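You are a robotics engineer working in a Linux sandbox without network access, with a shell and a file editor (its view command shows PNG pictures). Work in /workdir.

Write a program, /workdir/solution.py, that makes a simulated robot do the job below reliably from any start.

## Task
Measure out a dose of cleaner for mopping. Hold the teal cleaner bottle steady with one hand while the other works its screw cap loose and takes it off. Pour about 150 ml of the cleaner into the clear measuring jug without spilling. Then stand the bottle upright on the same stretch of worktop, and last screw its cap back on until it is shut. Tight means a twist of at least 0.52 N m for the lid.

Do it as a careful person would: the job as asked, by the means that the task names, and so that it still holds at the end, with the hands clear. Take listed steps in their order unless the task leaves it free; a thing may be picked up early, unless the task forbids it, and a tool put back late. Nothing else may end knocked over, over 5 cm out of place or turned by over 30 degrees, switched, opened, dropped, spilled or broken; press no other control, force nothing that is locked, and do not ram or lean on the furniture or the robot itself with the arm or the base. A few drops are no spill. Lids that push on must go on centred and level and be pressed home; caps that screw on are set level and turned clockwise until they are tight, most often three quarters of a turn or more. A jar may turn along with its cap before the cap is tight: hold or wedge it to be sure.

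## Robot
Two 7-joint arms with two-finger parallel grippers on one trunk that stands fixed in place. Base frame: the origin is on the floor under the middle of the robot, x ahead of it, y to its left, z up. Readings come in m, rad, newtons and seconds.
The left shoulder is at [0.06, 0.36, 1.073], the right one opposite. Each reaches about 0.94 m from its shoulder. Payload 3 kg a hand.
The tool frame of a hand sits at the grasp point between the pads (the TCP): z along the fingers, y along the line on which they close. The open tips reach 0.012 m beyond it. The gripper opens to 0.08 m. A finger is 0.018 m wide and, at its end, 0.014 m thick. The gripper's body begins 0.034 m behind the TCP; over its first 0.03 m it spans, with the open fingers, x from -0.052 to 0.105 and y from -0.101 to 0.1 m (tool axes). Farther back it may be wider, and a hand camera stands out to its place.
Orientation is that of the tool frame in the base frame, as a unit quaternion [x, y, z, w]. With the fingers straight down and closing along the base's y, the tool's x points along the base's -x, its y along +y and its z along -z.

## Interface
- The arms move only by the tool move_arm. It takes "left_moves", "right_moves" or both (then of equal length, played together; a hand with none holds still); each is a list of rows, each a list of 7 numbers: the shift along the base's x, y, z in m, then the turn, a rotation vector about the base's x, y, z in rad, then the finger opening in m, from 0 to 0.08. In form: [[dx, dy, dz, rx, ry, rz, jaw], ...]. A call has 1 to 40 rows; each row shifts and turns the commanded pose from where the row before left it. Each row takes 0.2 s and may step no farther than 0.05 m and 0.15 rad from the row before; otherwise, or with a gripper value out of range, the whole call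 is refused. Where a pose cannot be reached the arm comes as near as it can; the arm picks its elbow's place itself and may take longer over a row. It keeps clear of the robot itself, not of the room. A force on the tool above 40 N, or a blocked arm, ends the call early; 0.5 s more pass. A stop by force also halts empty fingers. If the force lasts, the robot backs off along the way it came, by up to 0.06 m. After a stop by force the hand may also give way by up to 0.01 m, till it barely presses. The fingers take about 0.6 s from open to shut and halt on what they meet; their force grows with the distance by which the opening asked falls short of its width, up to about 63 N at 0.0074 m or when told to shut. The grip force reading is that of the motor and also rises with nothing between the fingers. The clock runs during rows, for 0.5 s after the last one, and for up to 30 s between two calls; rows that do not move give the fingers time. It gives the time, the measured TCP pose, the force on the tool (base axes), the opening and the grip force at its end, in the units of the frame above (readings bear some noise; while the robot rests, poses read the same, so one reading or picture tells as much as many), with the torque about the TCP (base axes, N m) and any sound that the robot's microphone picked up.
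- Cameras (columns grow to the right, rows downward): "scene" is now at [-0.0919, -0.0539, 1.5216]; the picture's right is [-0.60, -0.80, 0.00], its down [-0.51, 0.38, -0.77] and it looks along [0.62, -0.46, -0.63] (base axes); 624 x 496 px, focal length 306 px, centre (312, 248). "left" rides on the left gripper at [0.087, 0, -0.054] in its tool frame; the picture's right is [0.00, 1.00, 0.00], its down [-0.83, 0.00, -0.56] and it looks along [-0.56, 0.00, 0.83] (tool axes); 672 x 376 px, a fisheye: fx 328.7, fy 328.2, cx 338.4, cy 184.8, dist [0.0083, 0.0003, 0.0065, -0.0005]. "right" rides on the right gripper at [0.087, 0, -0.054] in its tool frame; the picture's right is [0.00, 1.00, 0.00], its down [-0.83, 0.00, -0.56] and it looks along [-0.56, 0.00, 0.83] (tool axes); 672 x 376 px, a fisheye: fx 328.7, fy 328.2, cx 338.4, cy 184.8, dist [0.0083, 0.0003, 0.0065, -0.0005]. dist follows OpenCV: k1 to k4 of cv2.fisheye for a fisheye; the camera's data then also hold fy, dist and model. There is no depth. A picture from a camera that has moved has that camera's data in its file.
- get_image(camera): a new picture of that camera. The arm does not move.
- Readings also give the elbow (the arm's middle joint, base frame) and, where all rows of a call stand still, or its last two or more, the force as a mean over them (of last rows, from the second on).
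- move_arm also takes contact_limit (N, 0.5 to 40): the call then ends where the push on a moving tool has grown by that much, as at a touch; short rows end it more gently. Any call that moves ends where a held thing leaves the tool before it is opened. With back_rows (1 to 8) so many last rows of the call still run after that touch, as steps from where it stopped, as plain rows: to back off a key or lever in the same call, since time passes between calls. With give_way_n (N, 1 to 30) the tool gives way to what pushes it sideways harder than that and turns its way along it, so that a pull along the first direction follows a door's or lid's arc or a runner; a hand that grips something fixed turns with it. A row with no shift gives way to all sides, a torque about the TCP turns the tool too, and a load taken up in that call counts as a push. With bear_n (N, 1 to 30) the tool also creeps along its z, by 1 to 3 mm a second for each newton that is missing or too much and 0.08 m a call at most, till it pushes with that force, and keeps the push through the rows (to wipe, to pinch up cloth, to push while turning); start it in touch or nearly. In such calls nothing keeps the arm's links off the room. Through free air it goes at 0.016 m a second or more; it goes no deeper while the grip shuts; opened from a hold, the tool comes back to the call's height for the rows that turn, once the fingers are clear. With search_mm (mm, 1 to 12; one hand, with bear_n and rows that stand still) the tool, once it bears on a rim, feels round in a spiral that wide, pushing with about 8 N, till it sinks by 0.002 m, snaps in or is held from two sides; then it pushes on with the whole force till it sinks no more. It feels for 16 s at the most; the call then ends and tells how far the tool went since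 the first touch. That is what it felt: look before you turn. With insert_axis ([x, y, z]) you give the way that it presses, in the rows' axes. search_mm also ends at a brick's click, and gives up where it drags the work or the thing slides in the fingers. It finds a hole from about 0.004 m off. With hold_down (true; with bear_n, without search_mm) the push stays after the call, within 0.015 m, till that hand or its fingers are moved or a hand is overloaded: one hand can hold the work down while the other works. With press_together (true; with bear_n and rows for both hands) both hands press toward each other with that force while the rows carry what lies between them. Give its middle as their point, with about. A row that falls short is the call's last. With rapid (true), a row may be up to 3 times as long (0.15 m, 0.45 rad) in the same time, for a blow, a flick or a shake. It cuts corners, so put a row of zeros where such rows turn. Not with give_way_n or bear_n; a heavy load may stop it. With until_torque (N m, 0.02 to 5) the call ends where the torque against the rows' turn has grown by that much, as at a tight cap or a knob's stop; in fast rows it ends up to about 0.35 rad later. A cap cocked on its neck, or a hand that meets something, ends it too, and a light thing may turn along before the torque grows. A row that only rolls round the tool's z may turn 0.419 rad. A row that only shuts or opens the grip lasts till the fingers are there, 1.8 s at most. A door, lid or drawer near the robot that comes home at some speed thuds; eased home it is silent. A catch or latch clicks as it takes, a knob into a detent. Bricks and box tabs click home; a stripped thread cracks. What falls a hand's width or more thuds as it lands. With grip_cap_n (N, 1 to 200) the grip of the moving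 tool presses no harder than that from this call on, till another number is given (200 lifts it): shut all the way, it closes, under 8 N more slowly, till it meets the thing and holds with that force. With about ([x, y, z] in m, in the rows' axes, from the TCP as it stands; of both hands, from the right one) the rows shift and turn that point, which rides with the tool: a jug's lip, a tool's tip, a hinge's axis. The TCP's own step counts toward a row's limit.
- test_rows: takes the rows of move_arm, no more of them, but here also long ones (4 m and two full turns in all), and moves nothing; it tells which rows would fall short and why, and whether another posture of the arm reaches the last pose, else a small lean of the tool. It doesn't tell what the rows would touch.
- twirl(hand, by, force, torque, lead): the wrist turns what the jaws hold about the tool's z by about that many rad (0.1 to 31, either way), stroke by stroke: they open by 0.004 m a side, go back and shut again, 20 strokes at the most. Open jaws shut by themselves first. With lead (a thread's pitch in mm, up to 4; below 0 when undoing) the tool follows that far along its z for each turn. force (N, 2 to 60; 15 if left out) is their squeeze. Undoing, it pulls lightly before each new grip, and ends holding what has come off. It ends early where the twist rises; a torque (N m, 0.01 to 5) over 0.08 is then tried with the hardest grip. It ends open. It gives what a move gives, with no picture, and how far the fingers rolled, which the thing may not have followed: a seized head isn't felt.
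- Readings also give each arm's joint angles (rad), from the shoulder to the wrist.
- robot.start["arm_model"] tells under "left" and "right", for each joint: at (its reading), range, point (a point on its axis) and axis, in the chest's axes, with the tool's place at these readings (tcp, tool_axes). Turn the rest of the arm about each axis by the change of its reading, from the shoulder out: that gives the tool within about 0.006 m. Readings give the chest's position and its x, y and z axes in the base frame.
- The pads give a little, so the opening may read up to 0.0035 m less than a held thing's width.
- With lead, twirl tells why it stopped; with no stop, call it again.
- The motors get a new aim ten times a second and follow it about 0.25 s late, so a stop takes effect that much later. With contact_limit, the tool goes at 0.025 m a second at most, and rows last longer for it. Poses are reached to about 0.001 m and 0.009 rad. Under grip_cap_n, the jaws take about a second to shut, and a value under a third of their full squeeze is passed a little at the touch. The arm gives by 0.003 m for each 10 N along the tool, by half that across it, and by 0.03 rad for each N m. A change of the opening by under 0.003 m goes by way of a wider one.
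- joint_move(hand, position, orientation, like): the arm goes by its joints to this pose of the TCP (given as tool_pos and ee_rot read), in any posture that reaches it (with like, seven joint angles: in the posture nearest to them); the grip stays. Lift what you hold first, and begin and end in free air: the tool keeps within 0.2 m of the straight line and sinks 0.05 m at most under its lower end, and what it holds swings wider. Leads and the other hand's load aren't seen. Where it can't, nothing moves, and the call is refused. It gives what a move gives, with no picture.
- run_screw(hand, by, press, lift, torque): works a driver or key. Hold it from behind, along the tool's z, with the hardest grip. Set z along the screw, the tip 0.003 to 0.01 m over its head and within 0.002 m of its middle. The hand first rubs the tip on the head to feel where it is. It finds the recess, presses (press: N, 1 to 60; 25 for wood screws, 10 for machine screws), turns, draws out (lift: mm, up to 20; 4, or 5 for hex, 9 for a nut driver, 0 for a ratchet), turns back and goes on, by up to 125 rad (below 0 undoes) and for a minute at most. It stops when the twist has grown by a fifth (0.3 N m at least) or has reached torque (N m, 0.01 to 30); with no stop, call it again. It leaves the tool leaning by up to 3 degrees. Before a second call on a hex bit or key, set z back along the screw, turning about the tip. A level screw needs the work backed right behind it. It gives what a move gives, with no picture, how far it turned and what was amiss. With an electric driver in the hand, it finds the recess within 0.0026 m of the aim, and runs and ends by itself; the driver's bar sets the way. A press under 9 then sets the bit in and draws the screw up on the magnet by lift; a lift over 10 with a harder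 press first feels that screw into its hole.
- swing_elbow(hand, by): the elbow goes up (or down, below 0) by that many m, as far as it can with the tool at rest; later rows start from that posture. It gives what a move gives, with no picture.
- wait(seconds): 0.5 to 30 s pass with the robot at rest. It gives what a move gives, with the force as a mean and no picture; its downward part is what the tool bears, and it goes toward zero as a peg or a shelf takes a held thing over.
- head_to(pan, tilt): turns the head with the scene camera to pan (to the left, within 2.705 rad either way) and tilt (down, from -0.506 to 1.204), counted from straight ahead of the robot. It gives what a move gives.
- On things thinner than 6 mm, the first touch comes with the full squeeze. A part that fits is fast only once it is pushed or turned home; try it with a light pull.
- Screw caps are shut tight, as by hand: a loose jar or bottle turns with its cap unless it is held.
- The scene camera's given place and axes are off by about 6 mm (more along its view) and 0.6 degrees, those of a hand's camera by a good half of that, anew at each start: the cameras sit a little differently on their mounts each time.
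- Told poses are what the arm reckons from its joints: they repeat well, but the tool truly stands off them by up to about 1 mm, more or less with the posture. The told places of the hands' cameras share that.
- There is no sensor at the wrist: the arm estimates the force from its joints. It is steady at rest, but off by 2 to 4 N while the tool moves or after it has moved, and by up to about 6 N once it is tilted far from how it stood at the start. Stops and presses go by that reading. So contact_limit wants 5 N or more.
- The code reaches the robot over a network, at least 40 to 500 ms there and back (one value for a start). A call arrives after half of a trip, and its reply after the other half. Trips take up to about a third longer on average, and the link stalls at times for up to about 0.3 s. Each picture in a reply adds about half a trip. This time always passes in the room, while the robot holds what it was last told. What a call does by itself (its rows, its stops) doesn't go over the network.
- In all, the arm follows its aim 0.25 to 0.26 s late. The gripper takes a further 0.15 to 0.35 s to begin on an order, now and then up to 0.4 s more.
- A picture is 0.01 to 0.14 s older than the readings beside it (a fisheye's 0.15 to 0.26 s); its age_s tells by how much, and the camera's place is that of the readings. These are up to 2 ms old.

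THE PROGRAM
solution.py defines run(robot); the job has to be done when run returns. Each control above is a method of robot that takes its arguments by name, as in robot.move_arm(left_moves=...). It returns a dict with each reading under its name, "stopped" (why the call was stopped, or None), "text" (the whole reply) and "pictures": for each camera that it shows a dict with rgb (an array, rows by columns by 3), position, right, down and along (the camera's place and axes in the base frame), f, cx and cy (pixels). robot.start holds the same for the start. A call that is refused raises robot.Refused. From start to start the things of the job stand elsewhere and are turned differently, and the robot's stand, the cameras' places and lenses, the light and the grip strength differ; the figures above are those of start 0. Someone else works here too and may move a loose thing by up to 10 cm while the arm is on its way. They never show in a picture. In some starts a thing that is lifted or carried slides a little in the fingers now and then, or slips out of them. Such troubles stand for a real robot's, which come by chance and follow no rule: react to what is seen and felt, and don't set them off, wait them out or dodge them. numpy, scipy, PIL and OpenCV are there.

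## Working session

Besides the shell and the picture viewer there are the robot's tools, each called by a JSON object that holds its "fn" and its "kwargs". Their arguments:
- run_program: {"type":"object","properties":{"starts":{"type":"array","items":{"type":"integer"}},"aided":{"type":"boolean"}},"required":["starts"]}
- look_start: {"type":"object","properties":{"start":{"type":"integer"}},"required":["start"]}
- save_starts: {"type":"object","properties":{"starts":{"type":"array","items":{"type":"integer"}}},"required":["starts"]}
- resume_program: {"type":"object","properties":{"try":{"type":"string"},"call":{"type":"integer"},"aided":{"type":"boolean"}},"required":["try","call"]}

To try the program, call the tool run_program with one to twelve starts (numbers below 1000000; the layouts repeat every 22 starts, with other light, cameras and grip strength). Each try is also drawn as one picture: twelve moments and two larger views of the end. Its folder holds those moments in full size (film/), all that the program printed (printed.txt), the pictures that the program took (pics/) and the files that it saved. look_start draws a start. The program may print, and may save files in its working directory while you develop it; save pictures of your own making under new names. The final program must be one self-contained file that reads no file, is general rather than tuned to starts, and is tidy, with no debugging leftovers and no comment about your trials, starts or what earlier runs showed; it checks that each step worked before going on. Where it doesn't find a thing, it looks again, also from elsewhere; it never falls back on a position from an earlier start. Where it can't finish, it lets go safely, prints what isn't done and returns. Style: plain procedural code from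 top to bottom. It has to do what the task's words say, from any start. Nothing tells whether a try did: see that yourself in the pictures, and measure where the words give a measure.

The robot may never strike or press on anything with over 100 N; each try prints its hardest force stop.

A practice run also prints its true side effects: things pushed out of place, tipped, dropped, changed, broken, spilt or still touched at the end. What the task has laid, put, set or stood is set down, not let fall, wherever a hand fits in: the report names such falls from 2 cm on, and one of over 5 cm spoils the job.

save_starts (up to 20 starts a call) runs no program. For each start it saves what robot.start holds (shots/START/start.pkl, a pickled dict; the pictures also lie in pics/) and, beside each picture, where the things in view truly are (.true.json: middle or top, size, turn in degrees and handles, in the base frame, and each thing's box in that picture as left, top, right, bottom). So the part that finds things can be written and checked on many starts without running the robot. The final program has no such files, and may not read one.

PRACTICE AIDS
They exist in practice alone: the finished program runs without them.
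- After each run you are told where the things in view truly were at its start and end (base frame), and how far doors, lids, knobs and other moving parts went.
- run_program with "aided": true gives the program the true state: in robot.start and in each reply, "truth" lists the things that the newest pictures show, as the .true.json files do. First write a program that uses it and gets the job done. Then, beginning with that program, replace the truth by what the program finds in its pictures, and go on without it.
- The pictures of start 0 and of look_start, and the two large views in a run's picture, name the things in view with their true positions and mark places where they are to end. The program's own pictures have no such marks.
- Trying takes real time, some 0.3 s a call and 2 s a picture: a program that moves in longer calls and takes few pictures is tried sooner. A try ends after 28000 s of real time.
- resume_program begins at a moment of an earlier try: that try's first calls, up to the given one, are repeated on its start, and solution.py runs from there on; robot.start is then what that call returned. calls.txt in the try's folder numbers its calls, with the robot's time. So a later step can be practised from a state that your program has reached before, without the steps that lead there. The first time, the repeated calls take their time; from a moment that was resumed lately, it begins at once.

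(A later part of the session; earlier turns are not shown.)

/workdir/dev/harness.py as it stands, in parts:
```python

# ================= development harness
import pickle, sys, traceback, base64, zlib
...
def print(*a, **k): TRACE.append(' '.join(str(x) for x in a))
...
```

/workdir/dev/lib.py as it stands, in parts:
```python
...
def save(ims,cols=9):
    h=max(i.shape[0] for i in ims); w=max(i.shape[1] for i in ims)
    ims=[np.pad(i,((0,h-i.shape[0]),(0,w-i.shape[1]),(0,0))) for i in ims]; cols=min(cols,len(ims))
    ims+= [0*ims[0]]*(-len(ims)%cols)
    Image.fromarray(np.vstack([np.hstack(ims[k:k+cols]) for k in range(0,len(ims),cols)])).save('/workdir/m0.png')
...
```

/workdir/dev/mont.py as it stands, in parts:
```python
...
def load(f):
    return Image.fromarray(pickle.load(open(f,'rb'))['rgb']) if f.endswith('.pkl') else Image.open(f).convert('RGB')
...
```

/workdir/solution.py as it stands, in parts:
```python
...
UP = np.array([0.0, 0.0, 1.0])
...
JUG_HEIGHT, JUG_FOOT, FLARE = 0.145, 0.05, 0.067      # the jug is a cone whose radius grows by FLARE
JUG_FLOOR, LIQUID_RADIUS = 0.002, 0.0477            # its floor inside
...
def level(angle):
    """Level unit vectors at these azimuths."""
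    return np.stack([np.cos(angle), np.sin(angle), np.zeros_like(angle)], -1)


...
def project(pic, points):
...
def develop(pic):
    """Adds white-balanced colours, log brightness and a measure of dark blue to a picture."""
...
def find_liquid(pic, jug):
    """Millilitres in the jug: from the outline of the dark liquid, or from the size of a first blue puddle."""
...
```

```bash
cd /workdir && ls runs/039_start316 runs/039_start316/film; ls runs/039_start316/pics | head -8; ls runs/039_start316/pics | wc -l; cat runs/039_start316/pics/$(ls runs/039_start316/pics | grep json | tail -1); for s in 314 316 322; do echo; echo $s; awk '{print $4}' runs/039_start$s/calls.txt | uniq -c | awk '{printf "%s×%s ",$1,$2}'; done
```

```text
runs/039_start316:
calls.txt
film
film.png
pics
printed.txt
solution.py

runs/039_start316/film:
00_0s.png
01_26s.png
02_41s.png
03_53s.png
04_73s.png
05_144s.png
06_181s.png
07_218s.png
08_258s.png
09_290s.png
10_344s.png
11_416s.png
000_left.json
000_left.png
000_right.json
000_right.png
000_scene.json
000_scene.png
004_left.json
004_left.png
150
{"position": [0.5852, -0.0486, 1.2772], "right": [-0.9719, 0.2353, -0.0041], "down": [0.1906, 0.7976, 0.5721], "along": [0.1379, 0.5553, -0.8201], "f": 328.7, "cx": 338.4, "cy": 184.8, "fy": 328.2, "dist": [0.0083, 0.0003, 0.0065, -0.0005], "model": "fisheye", "age_s": 0.185}
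314
2×joint_move 2×get_image 8×move_arm 2×get_image 7×joint_move 2×get_image 3×move_arm 1×get_image 1×move_arm 1×get_image 1×move_arm 1×get_image 3×move_arm 1×twirl 2×move_arm 1×get_image 4×joint_move 1×get_image 1×test_rows 1×move_arm 2×get_image 1×move_arm 2×get_image 1×move_arm 2×get_image 1×move_arm 2×get_image 1×move_arm 2×get_image 1×move_arm 2×get_image 1×move_arm 2×get_image 1×move_arm 2×get_image 1×move_arm 2×get_image 1×move_arm 2×get_image 1×move_arm 1×get_image 1×move_arm 1×get_image 2×move_arm 1×wait 1×move_arm 1×get_image 3×move_arm 1×get_image 3×joint_move 1×get_image 1×test_rows 1×move_arm 2×get_image 1×move_arm 2×get_image 1×move_arm 2×get_image 1×move_arm 2×get_image 1×move_arm 1×get_image 1×move_arm 1×get_image 2×move_arm 1×wait 1×move_arm 1×get_image 3×move_arm 1×get_image 3×joint_move 1×get_image 1×test_rows 1×move_arm 2×get_image 1×move_arm 2×get_image 1×move_arm 2×get_image 1×move_arm 2×get_image 1×move_arm 1×get_image 1×move_arm 1×get_image 2×move_arm 1×wait 1×move_arm 1×get_image 3×move_arm 1×get_image 4×joint_move 1×move_arm 1×get_image 3×move_arm 1×twirl 6×move_arm 2×get_image 
316
2×joint_move 2×get_image 8×move_arm 2×get_image 7×joint_move 2×get_image 3×move_arm 1×get_image 1×move_arm 1×get_image 1×move_arm 1×get_image 3×move_arm 1×twirl 2×move_arm 1×get_image 6×joint_move 1×get_image 1×test_rows 1×move_arm 2×get_image 1×move_arm 2×get_image 1×move_arm 2×get_image 1×move_arm 2×get_image 1×move_arm 2×get_image 1×move_arm 2×get_image 1×move_arm 1×get_image 1×move_arm 1×get_image 2×move_arm 1×wait 1×move_arm 1×get_image 3×move_arm 1×get_image 1×joint_move 1×get_image 1×test_rows 1×move_arm 2×get_image 1×move_arm 1×get_image 1×move_arm 1×get_image 1×move_arm 1×get_image 2×move_arm 1×wait 1×move_arm 1×get_image 3×move_arm 1×get_image 1×joint_move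 1×get_image 1×test_rows 1×move_arm 2×get_image 1×move_arm 2×get_image 1×move_arm 2×get_image 1×move_arm 2×get_image 1×move_arm 2×get_image 1×move_arm 2×get_image 1×move_arm 2×get_image 1×move_arm 1×get_image 1×move_arm 1×get_image 3×move_arm 1×wait 1×move_arm 1×get_image 3×move_arm 1×get_image 1×joint_move 1×get_image 1×test_rows 1×move_arm 2×get_image 1×move_arm 2×get_image 1×move_arm 2×get_image 1×move_arm 2×get_image 1×move_arm 2×get_image 1×move_arm 1×get_image 1×move_arm 1×get_image 2×move_arm 1×wait 1×move_arm 1×get_image 3×move_arm 1×get_image 6×joint_move 1×move_arm 1×get_image 3×move_arm 1×twirl 6×move_arm 2×get_image 
322
2×joint_move 2×get_image 8×move_arm 2×get_image 8×joint_move 2×get_image 3×move_arm 1×get_image 1×move_arm 1×get_image 1×move_arm 1×get_image 3×move_arm 1×twirl 2×move_arm 1×get_image 6×joint_move 1×get_image 1×test_rows 1×move_arm 1×get_image 1×move_arm 1×get_image 1×move_arm 1×get_image 2×move_arm 1×wait 1×move_arm 1×get_image 3×move_arm 1×get_image 1×joint_move 1×get_image 1×test_rows 1×move_arm 1×get_image 1×move_arm 1×get_image 1×move_arm 1×get_image 2×move_arm 1×wait 1×move_arm 1×get_image 3×move_arm 1×get_image 1×joint_move 1×get_image 1×test_rows 1×move_arm 2×get_image 1×move_arm 2×get_image 1×move_arm 2×get_image 1×move_arm 2×get_image 1×move_arm 2×get_image 1×move_arm 2×get_image 1×move_arm 2×get_image 1×move_arm 2×get_image 1×move_arm 2×get_image 1×move_arm 2×get_image 1×move_arm 2×get_image 1×move_arm 2×get_image 1×move_arm 1×get_image 1×move_arm 1×get_image 2×move_arm 1×wait 1×move_arm 1×get_image 3×move_arm 1×get_image 6×joint_move 1×move_arm 1×get_image 3×move_arm 1×twirl 6×move_arm 2×get_image 
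```

View /workdir/runs/039_start316/film.png

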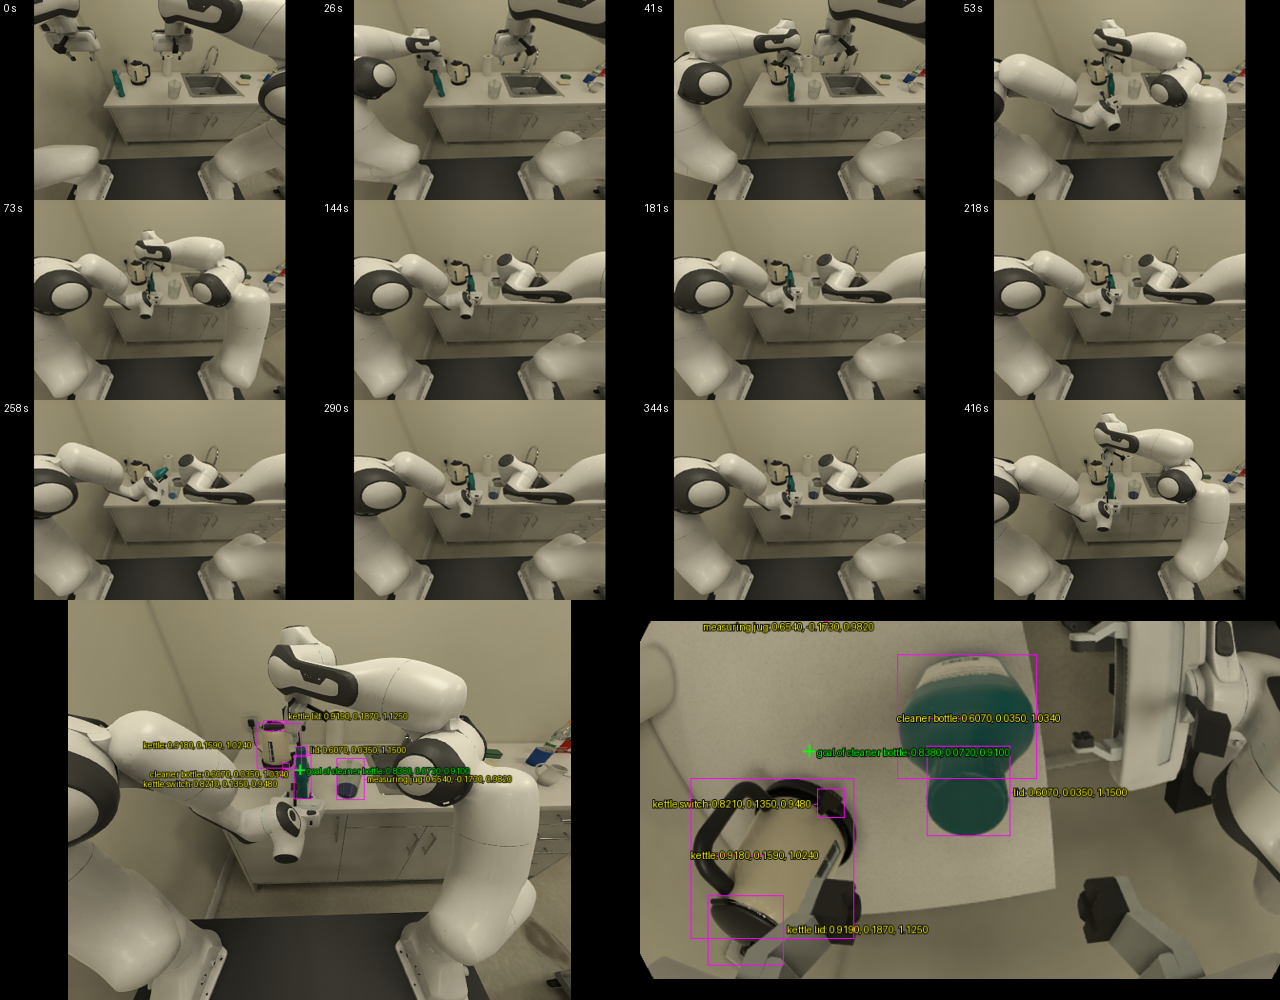

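```bash
cd /workdir && cat > dev/dose_check.py <<'E'
import sys,json,glob,os,re,numpy as np,cv2
from PIL import Image
exec(open('solution.py').read().split('# ================= development')[0])
JUG=json.loads(sys.argv[2]); tiles=[]
for s,(x,y,yaw) in JUG.items():
    d='runs/%s_start%s/'%(sys.argv[1],s)
    jug=np.r_[np.array([x,y,0])-0.0183*level(np.radians(yaw))][:3]+[0,0,0.91]
    best=None
    for f in sorted(glob.glob(d+'pics/*.json')):
        p=json.load(open(f))
        if p.get('model')!='fisheye': continue
        p={k:np.array(v) if isinstance(v,list) else v for k,v in p.items()}
        to=jug+0.09*UP-p['position']; far=np.linalg.norm(to)
        if 0.26<far<0.42 and to@p['along']/far>0.97: best=f,p
    f,p=best; p['rgb']=np.array(Image.open(f[:-5]+'.png').convert('RGB'))
    c=project(p,jug+0.02*UP); k=2.6; x0,y0=int(c[0]-80),int(c[1]-75)
    im=cv2.warpAffine(p['rgb'],np.array([[k,0,-k*x0],[0,k,-k*y0]]),(416,340),flags=cv2.INTER_CUBIC)
    im=(255*(im/255.)**0.7).astype(np.uint8)
    face=np.arctan2(*(jug-p['position'])[1::-1])
    # anchor at the near edge of the floor, which shows the cameras' own error
    for ml,col,a in((0,(255,255,255),face+np.pi+np.linspace(-.9,.9,7)),(120,(255,255,0),face+np.linspace(-1.1,-.45,4)),(150,(0,255,0),face+np.linspace(-.3,.3,4)),(180,(255,0,0),face+np.linspace(.45,1.1,4))):
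        h=0.0204*ml/150
        for u in project(p,jug+(JUG_FLOOR+h)*UP+(LIQUID_RADIUS+FLARE*h)*level(a)): cv2.circle(im,tuple(np.round((u-[x0,y0])*k).astype(int)),2,col,-1)
    ml=find_liquid(develop(p),jug)
    cv2.putText(im,'%s %s %.0f'%(s,os.path.basename(f)[:-5],ml),(5,20),0,0.6,(255,0,255),2); tiles.append(im); print(s,os.path.basename(f),round(ml))
while len(tiles)%4: tiles.append(0*tiles[0])
Image.fromarray(np.vstack([np.hstack(tiles[i:i+4]) for i in range(0,len(tiles),4)])).save('m0.png')
E
python3 dev/dose_check.py 039 '{"313":[0.751,-0.083,-49],"314":[0.789,-0.092,-11],"315":[0.624,-0.063,102],"316":[0.654,-0.173,-9],"317":[0.649,-0.077,-17],"318":[0.722,-0.107,-150],"319":[0.66,-0.18,36],"320":[0.684,-0.223,-175],"321":[0.679,-0.073,88],"322":[0.603,-0.157,98],"323":[0.727,-0.209,92],"324":[0.885,-0.166,-154]}'
```

```text
313 132_right.json 23
314 166_right.json 27Traceback (most recent call last):
  File "/workdir/dev/dose_check.py", line 15, in <module>
    f,p=best; p['rgb']=np.array(Image.open(f[:-5]+'.png').convert('RGB'))
    ^^^
TypeError: cannot unpack non-iterable NoneType object
```

View /workdir/m0.png

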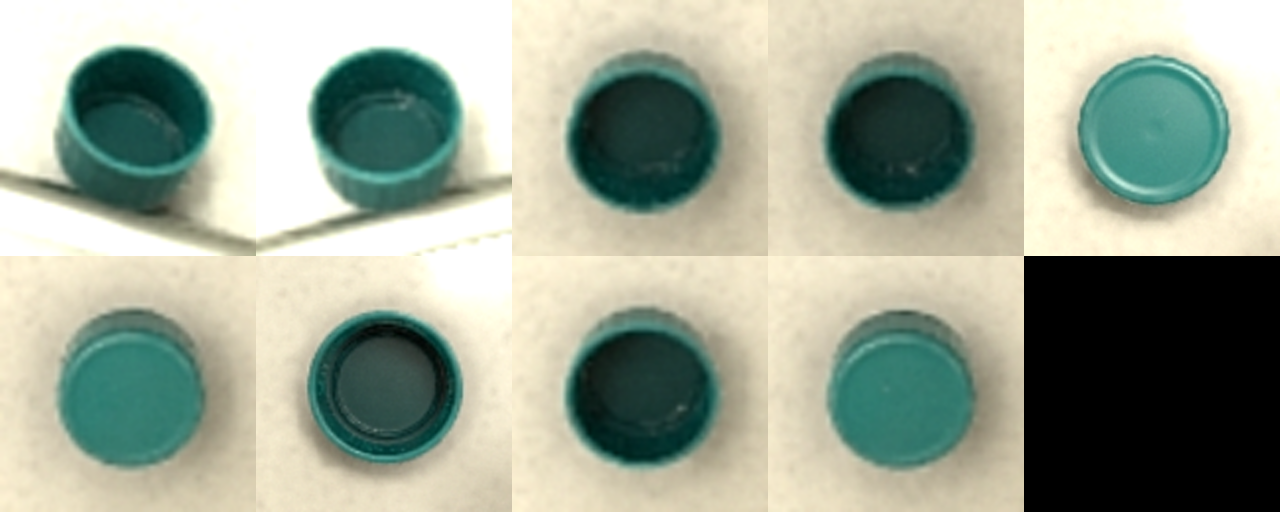

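```bash
cd /workdir && python3 - <<'E'
p='dev/dose_check.py'; s=open(p).read()
s=s.replace("if 0.26<far<0.42 and to@p['along']/far>0.97: best=f,p","if 0.27<far<0.40 and abs(np.arccos(to@p['along']/far)-0.55)<0.06 and abs(to@p['down']/far)<0.06 and p['position'][2]>1.08: best=f,p")
open(p,'w').write(s)
E
python3 dev/dose_check.py 039 '{"313":[0.751,-0.083,-49],"314":[0.789,-0.092,-11],"315":[0.624,-0.063,102],"316":[0.654,-0.173,-9],"317":[0.649,-0.077,-17],"318":[0.722,-0.107,-150],"319":[0.66,-0.18,36],"320":[0.684,-0.223,-175],"321":[0.679,-0.073,88],"322":[0.603,-0.157,98],"323":[0.727,-0.209,92],"324":[0.885,-0.166,-154]}'
```

```text
313 097_right.json 146
314 160_left.json 154
315 136_left.json 159
316 178_right.json 145
317 095_left.json 150
318 093_left.json 151
319 099_right.json 147
320 125_right.json 145
321 097_right.json 148
322 143_right.json 149
323 094_right.json 149
324 105_left.json 20
```

```bash
cd /workdir && python3 - <<'E'
p='dev/dose_check.py'; s=open(p).read()
s=s.replace("    best=None\n","    best=None; seen=[]\n").replace(": best=f,p\n",""":
            if any(np.linalg.norm(p['position']-q)<0.001 for q in seen): best=f,p
            seen.append(p['position'])
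""")
open(p,'w').write(s)
E
python3 dev/dose_check.py 039 '{"313":[0.751,-0.083,-49],"314":[0.789,-0.092,-11],"315":[0.624,-0.063,102],"316":[0.654,-0.173,-9],"317":[0.649,-0.077,-17],"318":[0.722,-0.107,-150],"319":[0.66,-0.18,36],"320":[0.684,-0.223,-175],"321":[0.679,-0.073,88],"322":[0.603,-0.157,98],"323":[0.727,-0.209,92],"324":[0.885,-0.166,-154]}'
```

```text
313 097_right.json 146
314 160_left.json 154
315 095_left.json 148
316 178_right.json 145
317 095_left.json 150
318 093_left.json 151
319 099_right.json 147
320 125_right.json 145
321 097_right.json 148
322 143_right.json 149
323 094_right.json 149
324 100_right.json 147
```

View /workdir/m0.png

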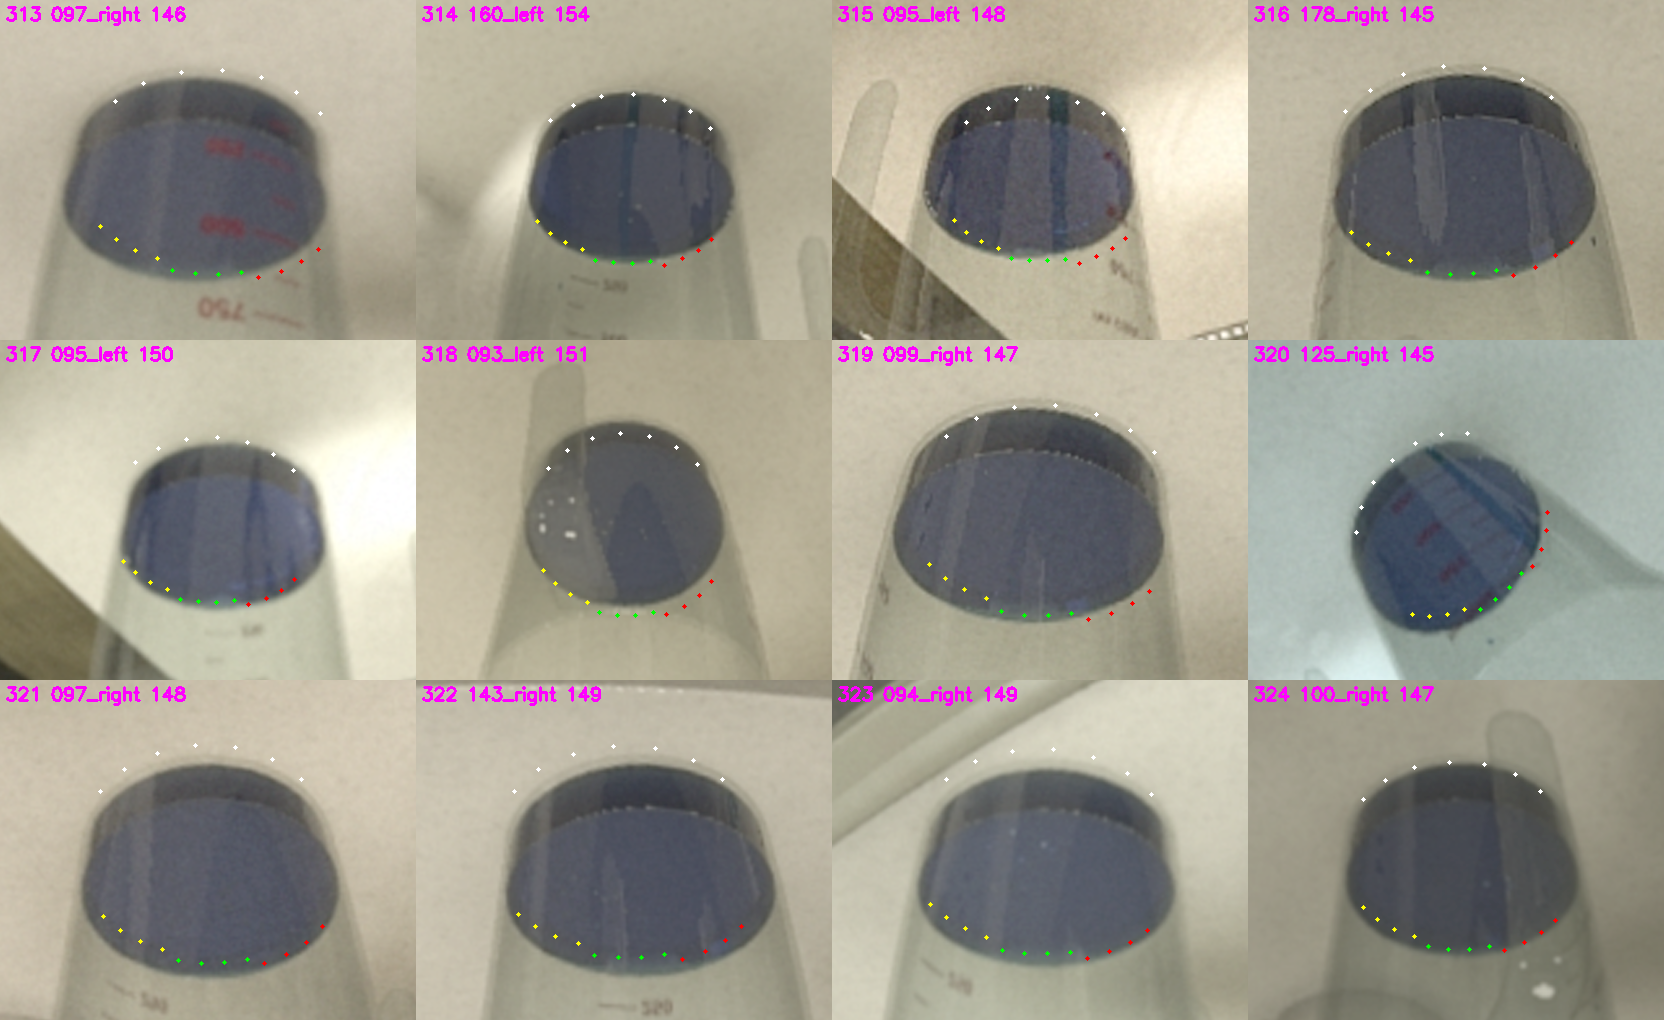

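```bash
cd /workdir && cp solution.py dev/solution_clean_039.py && python3 -c "print([(s,s%22) for s in range(4527,4539)], sorted({s%22 for s in range(313,325)}))"
```

```text
[(4527, 17), (4528, 18), (4529, 19), (4530, 20), (4531, 21), (4532, 0), (4533, 1), (4534, 2), (4535, 3), (4536, 4), (4537, 5), (4538, 6)] [5, 6, 7, 8, 9, 10, 11, 12, 13, 14, 15, 16]
```

{"fn": "run_program", "kwargs": {"starts": [4527,4528,4529,4530,4531,4532,4533,4534,4535,4536,4537,4538]}}

```text
start 4527: the program ran to its end; ended at 357 s after 158 calls; force stops 0; side effects: none; picture: runs/040_start4527/film.png
truly, at the start (base frame, m): cleaner bottle middle [0.692, 0.159, 1.034], turned 142.0 degrees; measuring jug middle [0.86, -0.229, 0.982], turned 9.0 degrees; left tea point worktop top [0.838, 0.072, 0.91], turned -90.0 degrees; lid middle [0.692, 0.159, 1.149], turned 142.0 degrees
truly, at the end (base frame, m): cleaner bottle middle [0.697, -0.091, 1.034], turned -150.0 degrees; measuring jug middle [0.86, -0.229, 0.982], turned 9.0 degrees; left tea point worktop top [0.838, 0.072, 0.91], turned -90.0 degrees; lid middle [0.697, -0.091, 1.15], turned -55.0 degrees; kettle switch middle [0.821, 0.135, 0.948], turned to 0.0 degrees (shut 0.0, open 14.0); kettle lid middle [0.919, 0.187, 1.125], turned to -0.0 degrees (shut 0.0, open 82.0); kitchen roll middle [1.008, -0.021, 1.025], turned 180.0 degrees; kettle middle [0.918, 0.159, 1.024], turned -90.0 degrees
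truly, parts that move: kettle lid turns from 0 (shut) to 82 (open) degrees: -0 at the start, -0 to -0 on the way, -0 at the end; kettle switch turns from 0 (shut) to 14 (open) degrees: 0 at the start, 0 to 0 on the way, 0 at the end; tap spout turns from 0 (shut) to 60 (open) degrees: 0 at the start, 0 to 0 on the way, 0 at the end
The jug holds about 151 ml of cleaner.

start 4528: the program ran to its end; ended at 341 s after 138 calls; force stops 0; side effects: none; picture: runs/040_start4528/film.png
truly, at the start (base frame, m): cleaner bottle middle [0.576, 0.399, 1.034], turned 5.0 degrees; measuring jug middle [0.756, -0.146, 0.982], turned -46.0 degrees; left tea point worktop top [0.838, 0.122, 0.91], turned -90.0 degrees; lid middle [0.576, 0.399, 1.149], turned 5.0 degrees
truly, at the end (base frame, m): cleaner bottle middle [0.614, 0.046, 1.034], turned 29.0 degrees; measuring jug middle [0.756, -0.146, 0.982], turned -46.0 degrees; left tea point worktop top [0.838, 0.122, 0.91], turned -90.0 degrees; lid middle [0.614, 0.046, 1.149], turned 101.0 degrees; kettle switch middle [0.821, 0.185, 0.948], turned to 0.0 degrees (shut 0.0, open 14.0); kettle lid middle [0.919, 0.237, 1.125], turned to -0.0 degrees (shut 0.0, open 82.0); kettle middle [0.918, 0.209, 1.024], turned -90.0 degrees; kitchen roll middle [1.008, 0.006, 1.025], turned 180.0 degrees
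truly, parts that move: kettle lid turns from 0 (shut) to 82 (open) degrees: -0 at the start, -0 to -0 on the way, -0 at the end; kettle switch turns from 0 (shut) to 14 (open) degrees: 0 at the start, 0 to 0 on the way, 0 at the end
The jug holds about 146 ml of cleaner.

start 4529: the program ran to its end; ended at 308 s after 119 calls; force stops 0; side effects: none; picture: runs/040_start4529/film.png
truly, at the start (base frame, m): cleaner bottle middle [0.617, 0.212, 1.034], turned -160.0 degrees; measuring jug middle [0.702, -0.018, 0.982], turned 132.0 degrees; left tea point worktop top [0.838, 0.122, 0.91], turned -90.0 degrees; lid middle [0.617, 0.212, 1.149], turned -160.0 degrees; kettle lid middle [0.919, 0.237, 1.125], turned to -0.0 degrees (shut 0.0, open 82.0)
truly, at the end (base frame, m): cleaner bottle middle [0.608, 0.139, 1.034], turned 140.0 degrees; measuring jug middle [0.702, -0.018, 0.982], turned 132.0 degrees; left tea point worktop top [0.838, 0.122, 0.91], turned -90.0 degrees; lid middle [0.608, 0.139, 1.149], turned -75.0 degrees; kettle switch middle [0.821, 0.185, 0.948], turned to 0.0 degrees (shut 0.0, open 14.0); kettle lid middle [0.919, 0.237, 1.125], turned to -0.0 degrees (shut 0.0, open 82.0); kettle middle [0.918, 0.209, 1.024], turned -90.0 degrees; kettle base middle [0.918, 0.24, 0.921], turned -90.0 degrees
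truly, parts that move: kettle lid turns from 0 (shut) to 82 (open) degrees: -0 at the start, -0 to -0 on the way, -0 at the end; kettle switch turns from 0 (shut) to 14 (open) degrees: 0 at the start, 0 to 0 on the way, 0 at the end
The jug holds about 155 ml of cleaner.

start 4530: the program ran to its end; ended at 279 s after 108 calls; force stops 0; side effects: none; picture: runs/040_start4530/film.png
truly, at the start (base frame, m): cleaner bottle middle [0.634, 0.245, 1.034], turned 41.0 degrees; measuring jug middle [0.812, -0.106, 0.982], turned 13.0 degrees; left tea point worktop top [0.838, 0.072, 0.91], turned -90.0 degrees; lid middle [0.634, 0.245, 1.149], turned 41.0 degrees
truly, at the end (base frame, m): cleaner bottle middle [0.608, 0.038, 1.034], turned 39.0 degrees; measuring jug middle [0.812, -0.106, 0.982], turned 13.0 degrees; left tea point worktop top [0.838, 0.072, 0.91], turned -90.0 degrees; lid middle [0.608, 0.038, 1.15], turned -139.0 degrees; kettle switch middle [0.821, 0.135, 0.948], turned to 0.0 degrees (shut 0.0, open 14.0); kettle lid middle [0.919, 0.187, 1.125], turned to -0.0 degrees (shut 0.0, open 82.0); kettle middle [0.918, 0.159, 1.024], turned -90.0 degrees
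truly, parts that move: kettle lid turns from 0 (shut) to 82 (open) degrees: -0 at the start, -0 to -0 on the way, -0 at the end; kettle switch turns from 0 (shut) to 14 (open) degrees: 0 at the start, 0 to 0 on the way, 0 at the end
The jug holds about 149 ml of cleaner.

start 4531: the program ran to its end; ended at 338 s after 134 calls; force stops 0; side effects: none; picture: runs/040_start4531/film.png
truly, at the start (base frame, m): cleaner bottle middle [0.681, 0.34, 1.034], turned -170.0 degrees; measuring jug middle [0.614, -0.147, 0.982], turned -34.0 degrees; left tea point worktop top [0.838, 0.122, 0.91], turned -90.0 degrees; lid middle [0.681, 0.34, 1.149], turned -170.0 degrees
truly, at the end (base frame, m): cleaner bottle middle [0.615, 0.078, 1.034], turned -178.0 degrees; measuring jug middle [0.614, -0.147, 0.982], turned -34.0 degrees; lid middle [0.615, 0.078, 1.149], turned -89.0 degrees; kettle switch middle [0.821, 0.185, 0.948], turned to 0.0 degrees (shut 0.0, open 14.0); kettle lid middle [0.919, 0.237, 1.125], turned to -0.0 degrees (shut 0.0, open 82.0); kitchen roll middle [0.863, -0.098, 1.025], turned 180.0 degrees; kettle middle [0.918, 0.209, 1.024], turned -90.0 degrees
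truly, parts that move: kettle lid turns from 0 (shut) to 82 (open) degrees: -0 at the start, -0 to -0 on the way, -0 at the end; kettle switch turns from 0 (shut) to 14 (open) degrees: 0 at the start, 0 to 0 on the way, 0 at the end
The jug holds about 149 ml of cleaner.

start 4532: the program ran to its end; ended at 292 s after 112 calls; force stops 0; side effects: none; picture: runs/040_start4532/film.png
truly, at the start (base frame, m): cleaner bottle middle [0.555, -0.268, 1.034], turned -58.0 degrees; measuring jug middle [0.499, -0.516, 0.982], turned 47.0 degrees; left tea point worktop top [0.644, -0.541, 0.91], turned -135.0 degrees; lid middle [0.555, -0.268, 1.149], turned -58.0 degrees; kettle lid middle [0.782, -0.517, 1.125], turned to -0.0 degrees (shut 0.0, open 82.0); kettle switch middle [0.676, -0.485, 0.948], turned to 0.0 degrees (shut 0.0, open 14.0)
truly, at the end (base frame, m): cleaner bottle middle [0.556, -0.304, 1.034], turned -4.0 degrees; measuring jug middle [0.499, -0.516, 0.982], turned 47.0 degrees; left tea point worktop top [0.644, -0.541, 0.91], turned -135.0 degrees; lid middle [0.556, -0.304, 1.15], turned 68.0 degrees; kettle switch middle [0.676, -0.485, 0.948], turned to 0.0 degrees (shut 0.0, open 14.0); kettle lid middle [0.782, -0.517, 1.125], turned to -0.0 degrees (shut 0.0, open 82.0); kettle middle [0.762, -0.537, 1.024], turned -135.0 degrees; kettle base middle [0.784, -0.514, 0.921], turned -135.0 degrees
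truly, parts that move: kettle lid turns from 0 (shut) to 82 (open) degrees: -0 at the start, -0 to -0 on the way, -0 at the end; kettle switch turns from 0 (shut) to 14 (open) degrees: 0 at the start, 0 to 0 on the way, 0 at the end
The jug holds about 153 ml of cleaner.

start 4533: the program ran to its end; ended at 349 s after 141 calls; force stops 0; side effects: none; picture: runs/040_start4533/film.png
truly, at the start (base frame, m): cleaner bottle middle [0.597, 0.348, 1.034], turned -119.0 degrees; measuring jug middle [0.592, -0.081, 0.982], turned 106.0 degrees; left tea point worktop top [0.838, 0.172, 0.91], turned -90.0 degrees; lid middle [0.597, 0.348, 1.149], turned -119.0 degrees
truly, at the end (base frame, m): cleaner bottle middle [0.619, 0.129, 1.034], turned 157.0 degrees; measuring jug middle [0.592, -0.081, 0.982], turned 106.0 degrees; left tea point worktop top [0.838, 0.172, 0.91], turned -90.0 degrees; lid middle [0.619, 0.129, 1.15], turned -118.0 degrees; kettle switch middle [0.821, 0.235, 0.948], turned to 0.0 degrees (shut 0.0, open 14.0); kettle lid middle [0.919, 0.287, 1.125], turned to -0.0 degrees (shut 0.0, open 82.0); kettle middle [0.918, 0.259, 1.024], turned -90.0 degrees; kettle base middle [0.918, 0.29, 0.921], turned -90.0 degrees
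truly, parts that move: kettle lid turns from 0 (shut) to 82 (open) degrees: -0 at the start, -0 to -0 on the way, -0 at the end; kettle switch turns from 0 (shut) to 14 (open) degrees: 0 at the start, 0 to 0 on the way, 0 at the end
The jug holds about 149 ml of cleaner.

start 4534: the program ran to its end; ended at 272 s after 107 calls; force stops 0; side effects: none; picture: runs/040_start4534/film.png
truly, at the start (base frame, m): cleaner bottle middle [0.609, 0.297, 1.034], turned 68.0 degrees; measuring jug middle [0.678, -0.018, 0.982], turned -173.0 degrees; left tea point worktop top [0.838, 0.172, 0.91], turned -90.0 degrees; lid middle [0.609, 0.297, 1.149], turned 68.0 degrees
truly, at the end (base frame, m): cleaner bottle middle [0.697, 0.226, 1.034], turned -9.0 degrees; measuring jug middle [0.678, -0.018, 0.982], turned -173.0 degrees; left tea point worktop top [0.838, 0.172, 0.91], turned -90.0 degrees; lid middle [0.697, 0.226, 1.15], turned 18.0 degrees; kettle switch middle [0.822, 0.235, 0.948], turned to 0.0 degrees (shut 0.0, open 14.0); kettle lid middle [0.919, 0.287, 1.125], turned to -0.0 degrees (shut 0.0, open 82.0); kettle middle [0.918, 0.259, 1.024], turned -90.0 degrees; kettle base middle [0.918, 0.29, 0.921], turned -90.0 degrees
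truly, parts that move: kettle lid turns from 0 (shut) to 82 (open) degrees: -0 at the start, -0 to -0 on the way, -0 at the end; kettle switch turns from 0 (shut) to 14 (open) degrees: 0 at the start, 0 to 0 on the way, 0 at the end
The jug holds about 156 ml of cleaner.

start 4535: the program ran to its end; ended at 284 s after 109 calls; force stops 0; side effects: none; picture: runs/040_start4535/film.png
truly, at the start (base frame, m): cleaner bottle middle [0.677, 0.274, 1.034], turned -63.0 degrees; measuring jug middle [0.805, -0.139, 0.982], turned 169.0 degrees; left tea point worktop top [0.888, 0.072, 0.91], turned -90.0 degrees; lid middle [0.677, 0.274, 1.149], turned -63.0 degrees
truly, at the end (base frame, m): cleaner bottle middle [0.662, -0.025, 1.034], turned -126.0 degrees; measuring jug middle [0.805, -0.139, 0.982], turned 169.0 degrees; left tea point worktop top [0.888, 0.072, 0.91], turned -90.0 degrees; lid middle [0.662, -0.025, 1.15], turned 111.0 degrees; kettle switch middle [0.871, 0.135, 0.948], turned to 0.0 degrees (shut 0.0, open 14.0); kitchen roll middle [0.978, -0.148, 1.025], turned -180.0 degrees; kettle lid middle [0.969, 0.187, 1.125], turned to -0.0 degrees (shut 0.0, open 82.0); kettle middle [0.968, 0.159, 1.024], turned -90.0 degrees
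truly, parts that move: kettle lid turns from 0 (shut) to 82 (open) degrees: -0 at the start, -0 to -0 on the way, -0 at the end; kettle switch turns from 0 (shut) to 14 (open) degrees: 0 at the start, 0 to 0 on the way, 0 at the end
The jug holds about 147 ml of cleaner.

start 4536: the program ran to its end; ended at 318 s after 118 calls; force stops 0; side effects: none; picture: runs/040_start4536/film.png
truly, at the start (base frame, m): cleaner bottle middle [0.698, 0.168, 1.034], turned 95.0 degrees; measuring jug middle [0.701, -0.156, 0.982], turned 175.0 degrees; left tea point worktop top [0.888, 0.122, 0.91], turned -90.0 degrees; lid middle [0.698, 0.168, 1.149], turned 95.0 degrees
truly, at the end (base frame, m): cleaner bottle middle [0.663, 0.019, 1.034], turned 14.0 degrees; measuring jug middle [0.701, -0.156, 0.982], turned 175.0 degrees; left tea point worktop top [0.888, 0.122, 0.91], turned -90.0 degrees; lid middle [0.663, 0.019, 1.15], turned 159.0 degrees; kitchen roll middle [0.949, -0.098, 1.025], turned 180.0 degrees; kettle switch middle [0.871, 0.185, 0.948], turned to 0.0 degrees (shut 0.0, open 14.0); kettle lid middle [0.969, 0.237, 1.125], turned to -0.0 degrees (shut 0.0, open 82.0); kettle middle [0.968, 0.209, 1.024], turned -90.0 degrees
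truly, parts that move: kettle lid turns from 0 (shut) to 82 (open) degrees: -0 at the start, -0 to -0 on the way, -0 at the end; kettle switch turns from 0 (shut) to 14 (open) degrees: 0 at the start, 0 to 0 on the way, 0 at the end
The jug holds about 150 ml of cleaner.

start 4537: the program ran to its end; ended at 305 s after 138 calls; force stops 0; side effects: none; picture: runs/040_start4537/film.png
truly, at the start (base frame, m): cleaner bottle middle [0.575, 0.141, 1.034], turned -34.0 degrees; measuring jug middle [0.751, -0.083, 0.982], turned -49.0 degrees; left tea point worktop top [0.838, 0.123, 0.91], turned -90.0 degrees; lid middle [0.575, 0.141, 1.149], turned -34.0 degrees
truly, at the end (base frame, m): cleaner bottle middle [0.607, 0.052, 1.034], turned 22.0 degrees; measuring jug middle [0.751, -0.083, 0.982], turned -49.0 degrees; left tea point worktop top [0.838, 0.123, 0.91], turned -90.0 degrees; lid middle [0.607, 0.052, 1.15], turned 115.0 degrees; kettle switch middle [0.821, 0.185, 0.948], turned to 0.0 degrees (shut 0.0, open 14.0); kettle lid middle [0.919, 0.237, 1.125], turned to -0.0 degrees (shut 0.0, open 82.0); kettle middle [0.918, 0.209, 1.024], turned -90.0 degrees; kitchen roll middle [1.008, 0.017, 1.025], turned -180.0 degrees
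truly, parts that move: kettle switch turns from 0 (shut) to 14 (open) degrees: 0 at the start, 0 to 0 on the way, 0 at the end; kettle lid turns from 0 (shut) to 82 (open) degrees: -0 at the start, -0 to -0 on the way, -0 at the end
The jug holds about 148 ml of cleaner.

start 4538: the program ran to its end; ended at 321 s after 118 calls; force stops 0; side effects: none; picture: runs/040_start4538/film.png
truly, at the start (base frame, m): cleaner bottle middle [0.614, 0.323, 1.034], turned 112.0 degrees; measuring jug middle [0.789, -0.092, 0.982], turned -11.0 degrees; left tea point worktop top [0.888, 0.072, 0.91], turned -90.0 degrees; lid middle [0.614, 0.323, 1.149], turned 112.0 degrees
truly, at the end (base frame, m): cleaner bottle middle [0.657, 0.063, 1.034], turned 145.0 degrees; measuring jug middle [0.789, -0.092, 0.982], turned -11.0 degrees; left tea point worktop top [0.888, 0.072, 0.91], turned -90.0 degrees; lid middle [0.657, 0.063, 1.15], turned -168.0 degrees; kettle switch middle [0.871, 0.135, 0.948], turned to 0.0 degrees (shut 0.0, open 14.0); kettle lid middle [0.969, 0.187, 1.125], turned to -0.0 degrees (shut 0.0, open 82.0); kettle middle [0.968, 0.159, 1.024], turned -90.0 degrees; kettle base middle [0.968, 0.19, 0.921], turned -90.0 degrees
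truly, parts that move: kettle lid turns from 0 (shut) to 82 (open) degrees: -0 at the start, -0 to -0 on the way, -0 at the end; kettle switch turns from 0 (shut) to 14 (open) degrees: 0 at the start, 0 to 0 on the way, 0 at the end
The jug holds about 148 ml of cleaner.
```

```bash
cd /workdir && python3 dev/dose_check.py 040 '{"4527":[0.86,-0.229,9],"4528":[0.756,-0.146,-46],"4529":[0.702,-0.018,132],"4530":[0.812,-0.106,13],"4531":[0.614,-0.147,-34],"4532":[0.499,-0.516,47],"4533":[0.592,-0.081,106],"4534":[0.678,-0.018,-173],"4535":[0.805,-0.139,169],"4536":[0.701,-0.156,175],"4537":[0.751,-0.083,-49],"4538":[0.789,-0.092,-11]}'; for d in runs/039_* runs/040_*; do echo -n "$(basename $d):waits$(grep -c wait $d/calls.txt),twirls$(grep -c twirl $d/calls.txt) "; done; echo; grep -H "^    bottle" runs/0*/trace.txt | awk '$NF>0.025' | cut -c1-140
```

```text
4527 149_right.json 151
4528 128_right.json 146
4529 104_left.json 156
4530 094_right.json 149
4531 121_right.json 149
4532 100_right.json 153
4533 130_left.json 149
4534 095_left.json 156
4535 095_right.json 147
4536 099_right.json 150
4537 128_right.json 148
4538 103_left.json 148
039_start313:waits1,twirls2 039_start314:waits3,twirls2 039_start315:waits1,twirls2 039_start316:waits4,twirls2 039_start317:waits1,twirls2 039_start318:waits1,twirls2 039_start319:waits1,twirls2 039_start320:waits1,twirls2 039_start321:waits1,twirls2 039_start322:waits3,twirls2 039_start323:waits1,twirls2 039_start324:waits1,twirls2 040_start4527:waits3,twirls2 040_start4528:waits2,twirls2 040_start4529:waits1,twirls2 040_start4530:waits1,twirls2 040_start4531:waits2,twirls2 040_start4532:waits1,twirls2 040_start4533:waits2,twirls2 040_start4534:waits1,twirls2 040_start4535:waits1,twirls2 040_start4536:waits1,twirls2 040_start4537:waits2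,twirls2 040_start4538:waits1,twirls2 
runs/030_start222/trace.txt:    bottle [0.6943 0.2133 0.909 ] 160.8633 0.0338
```

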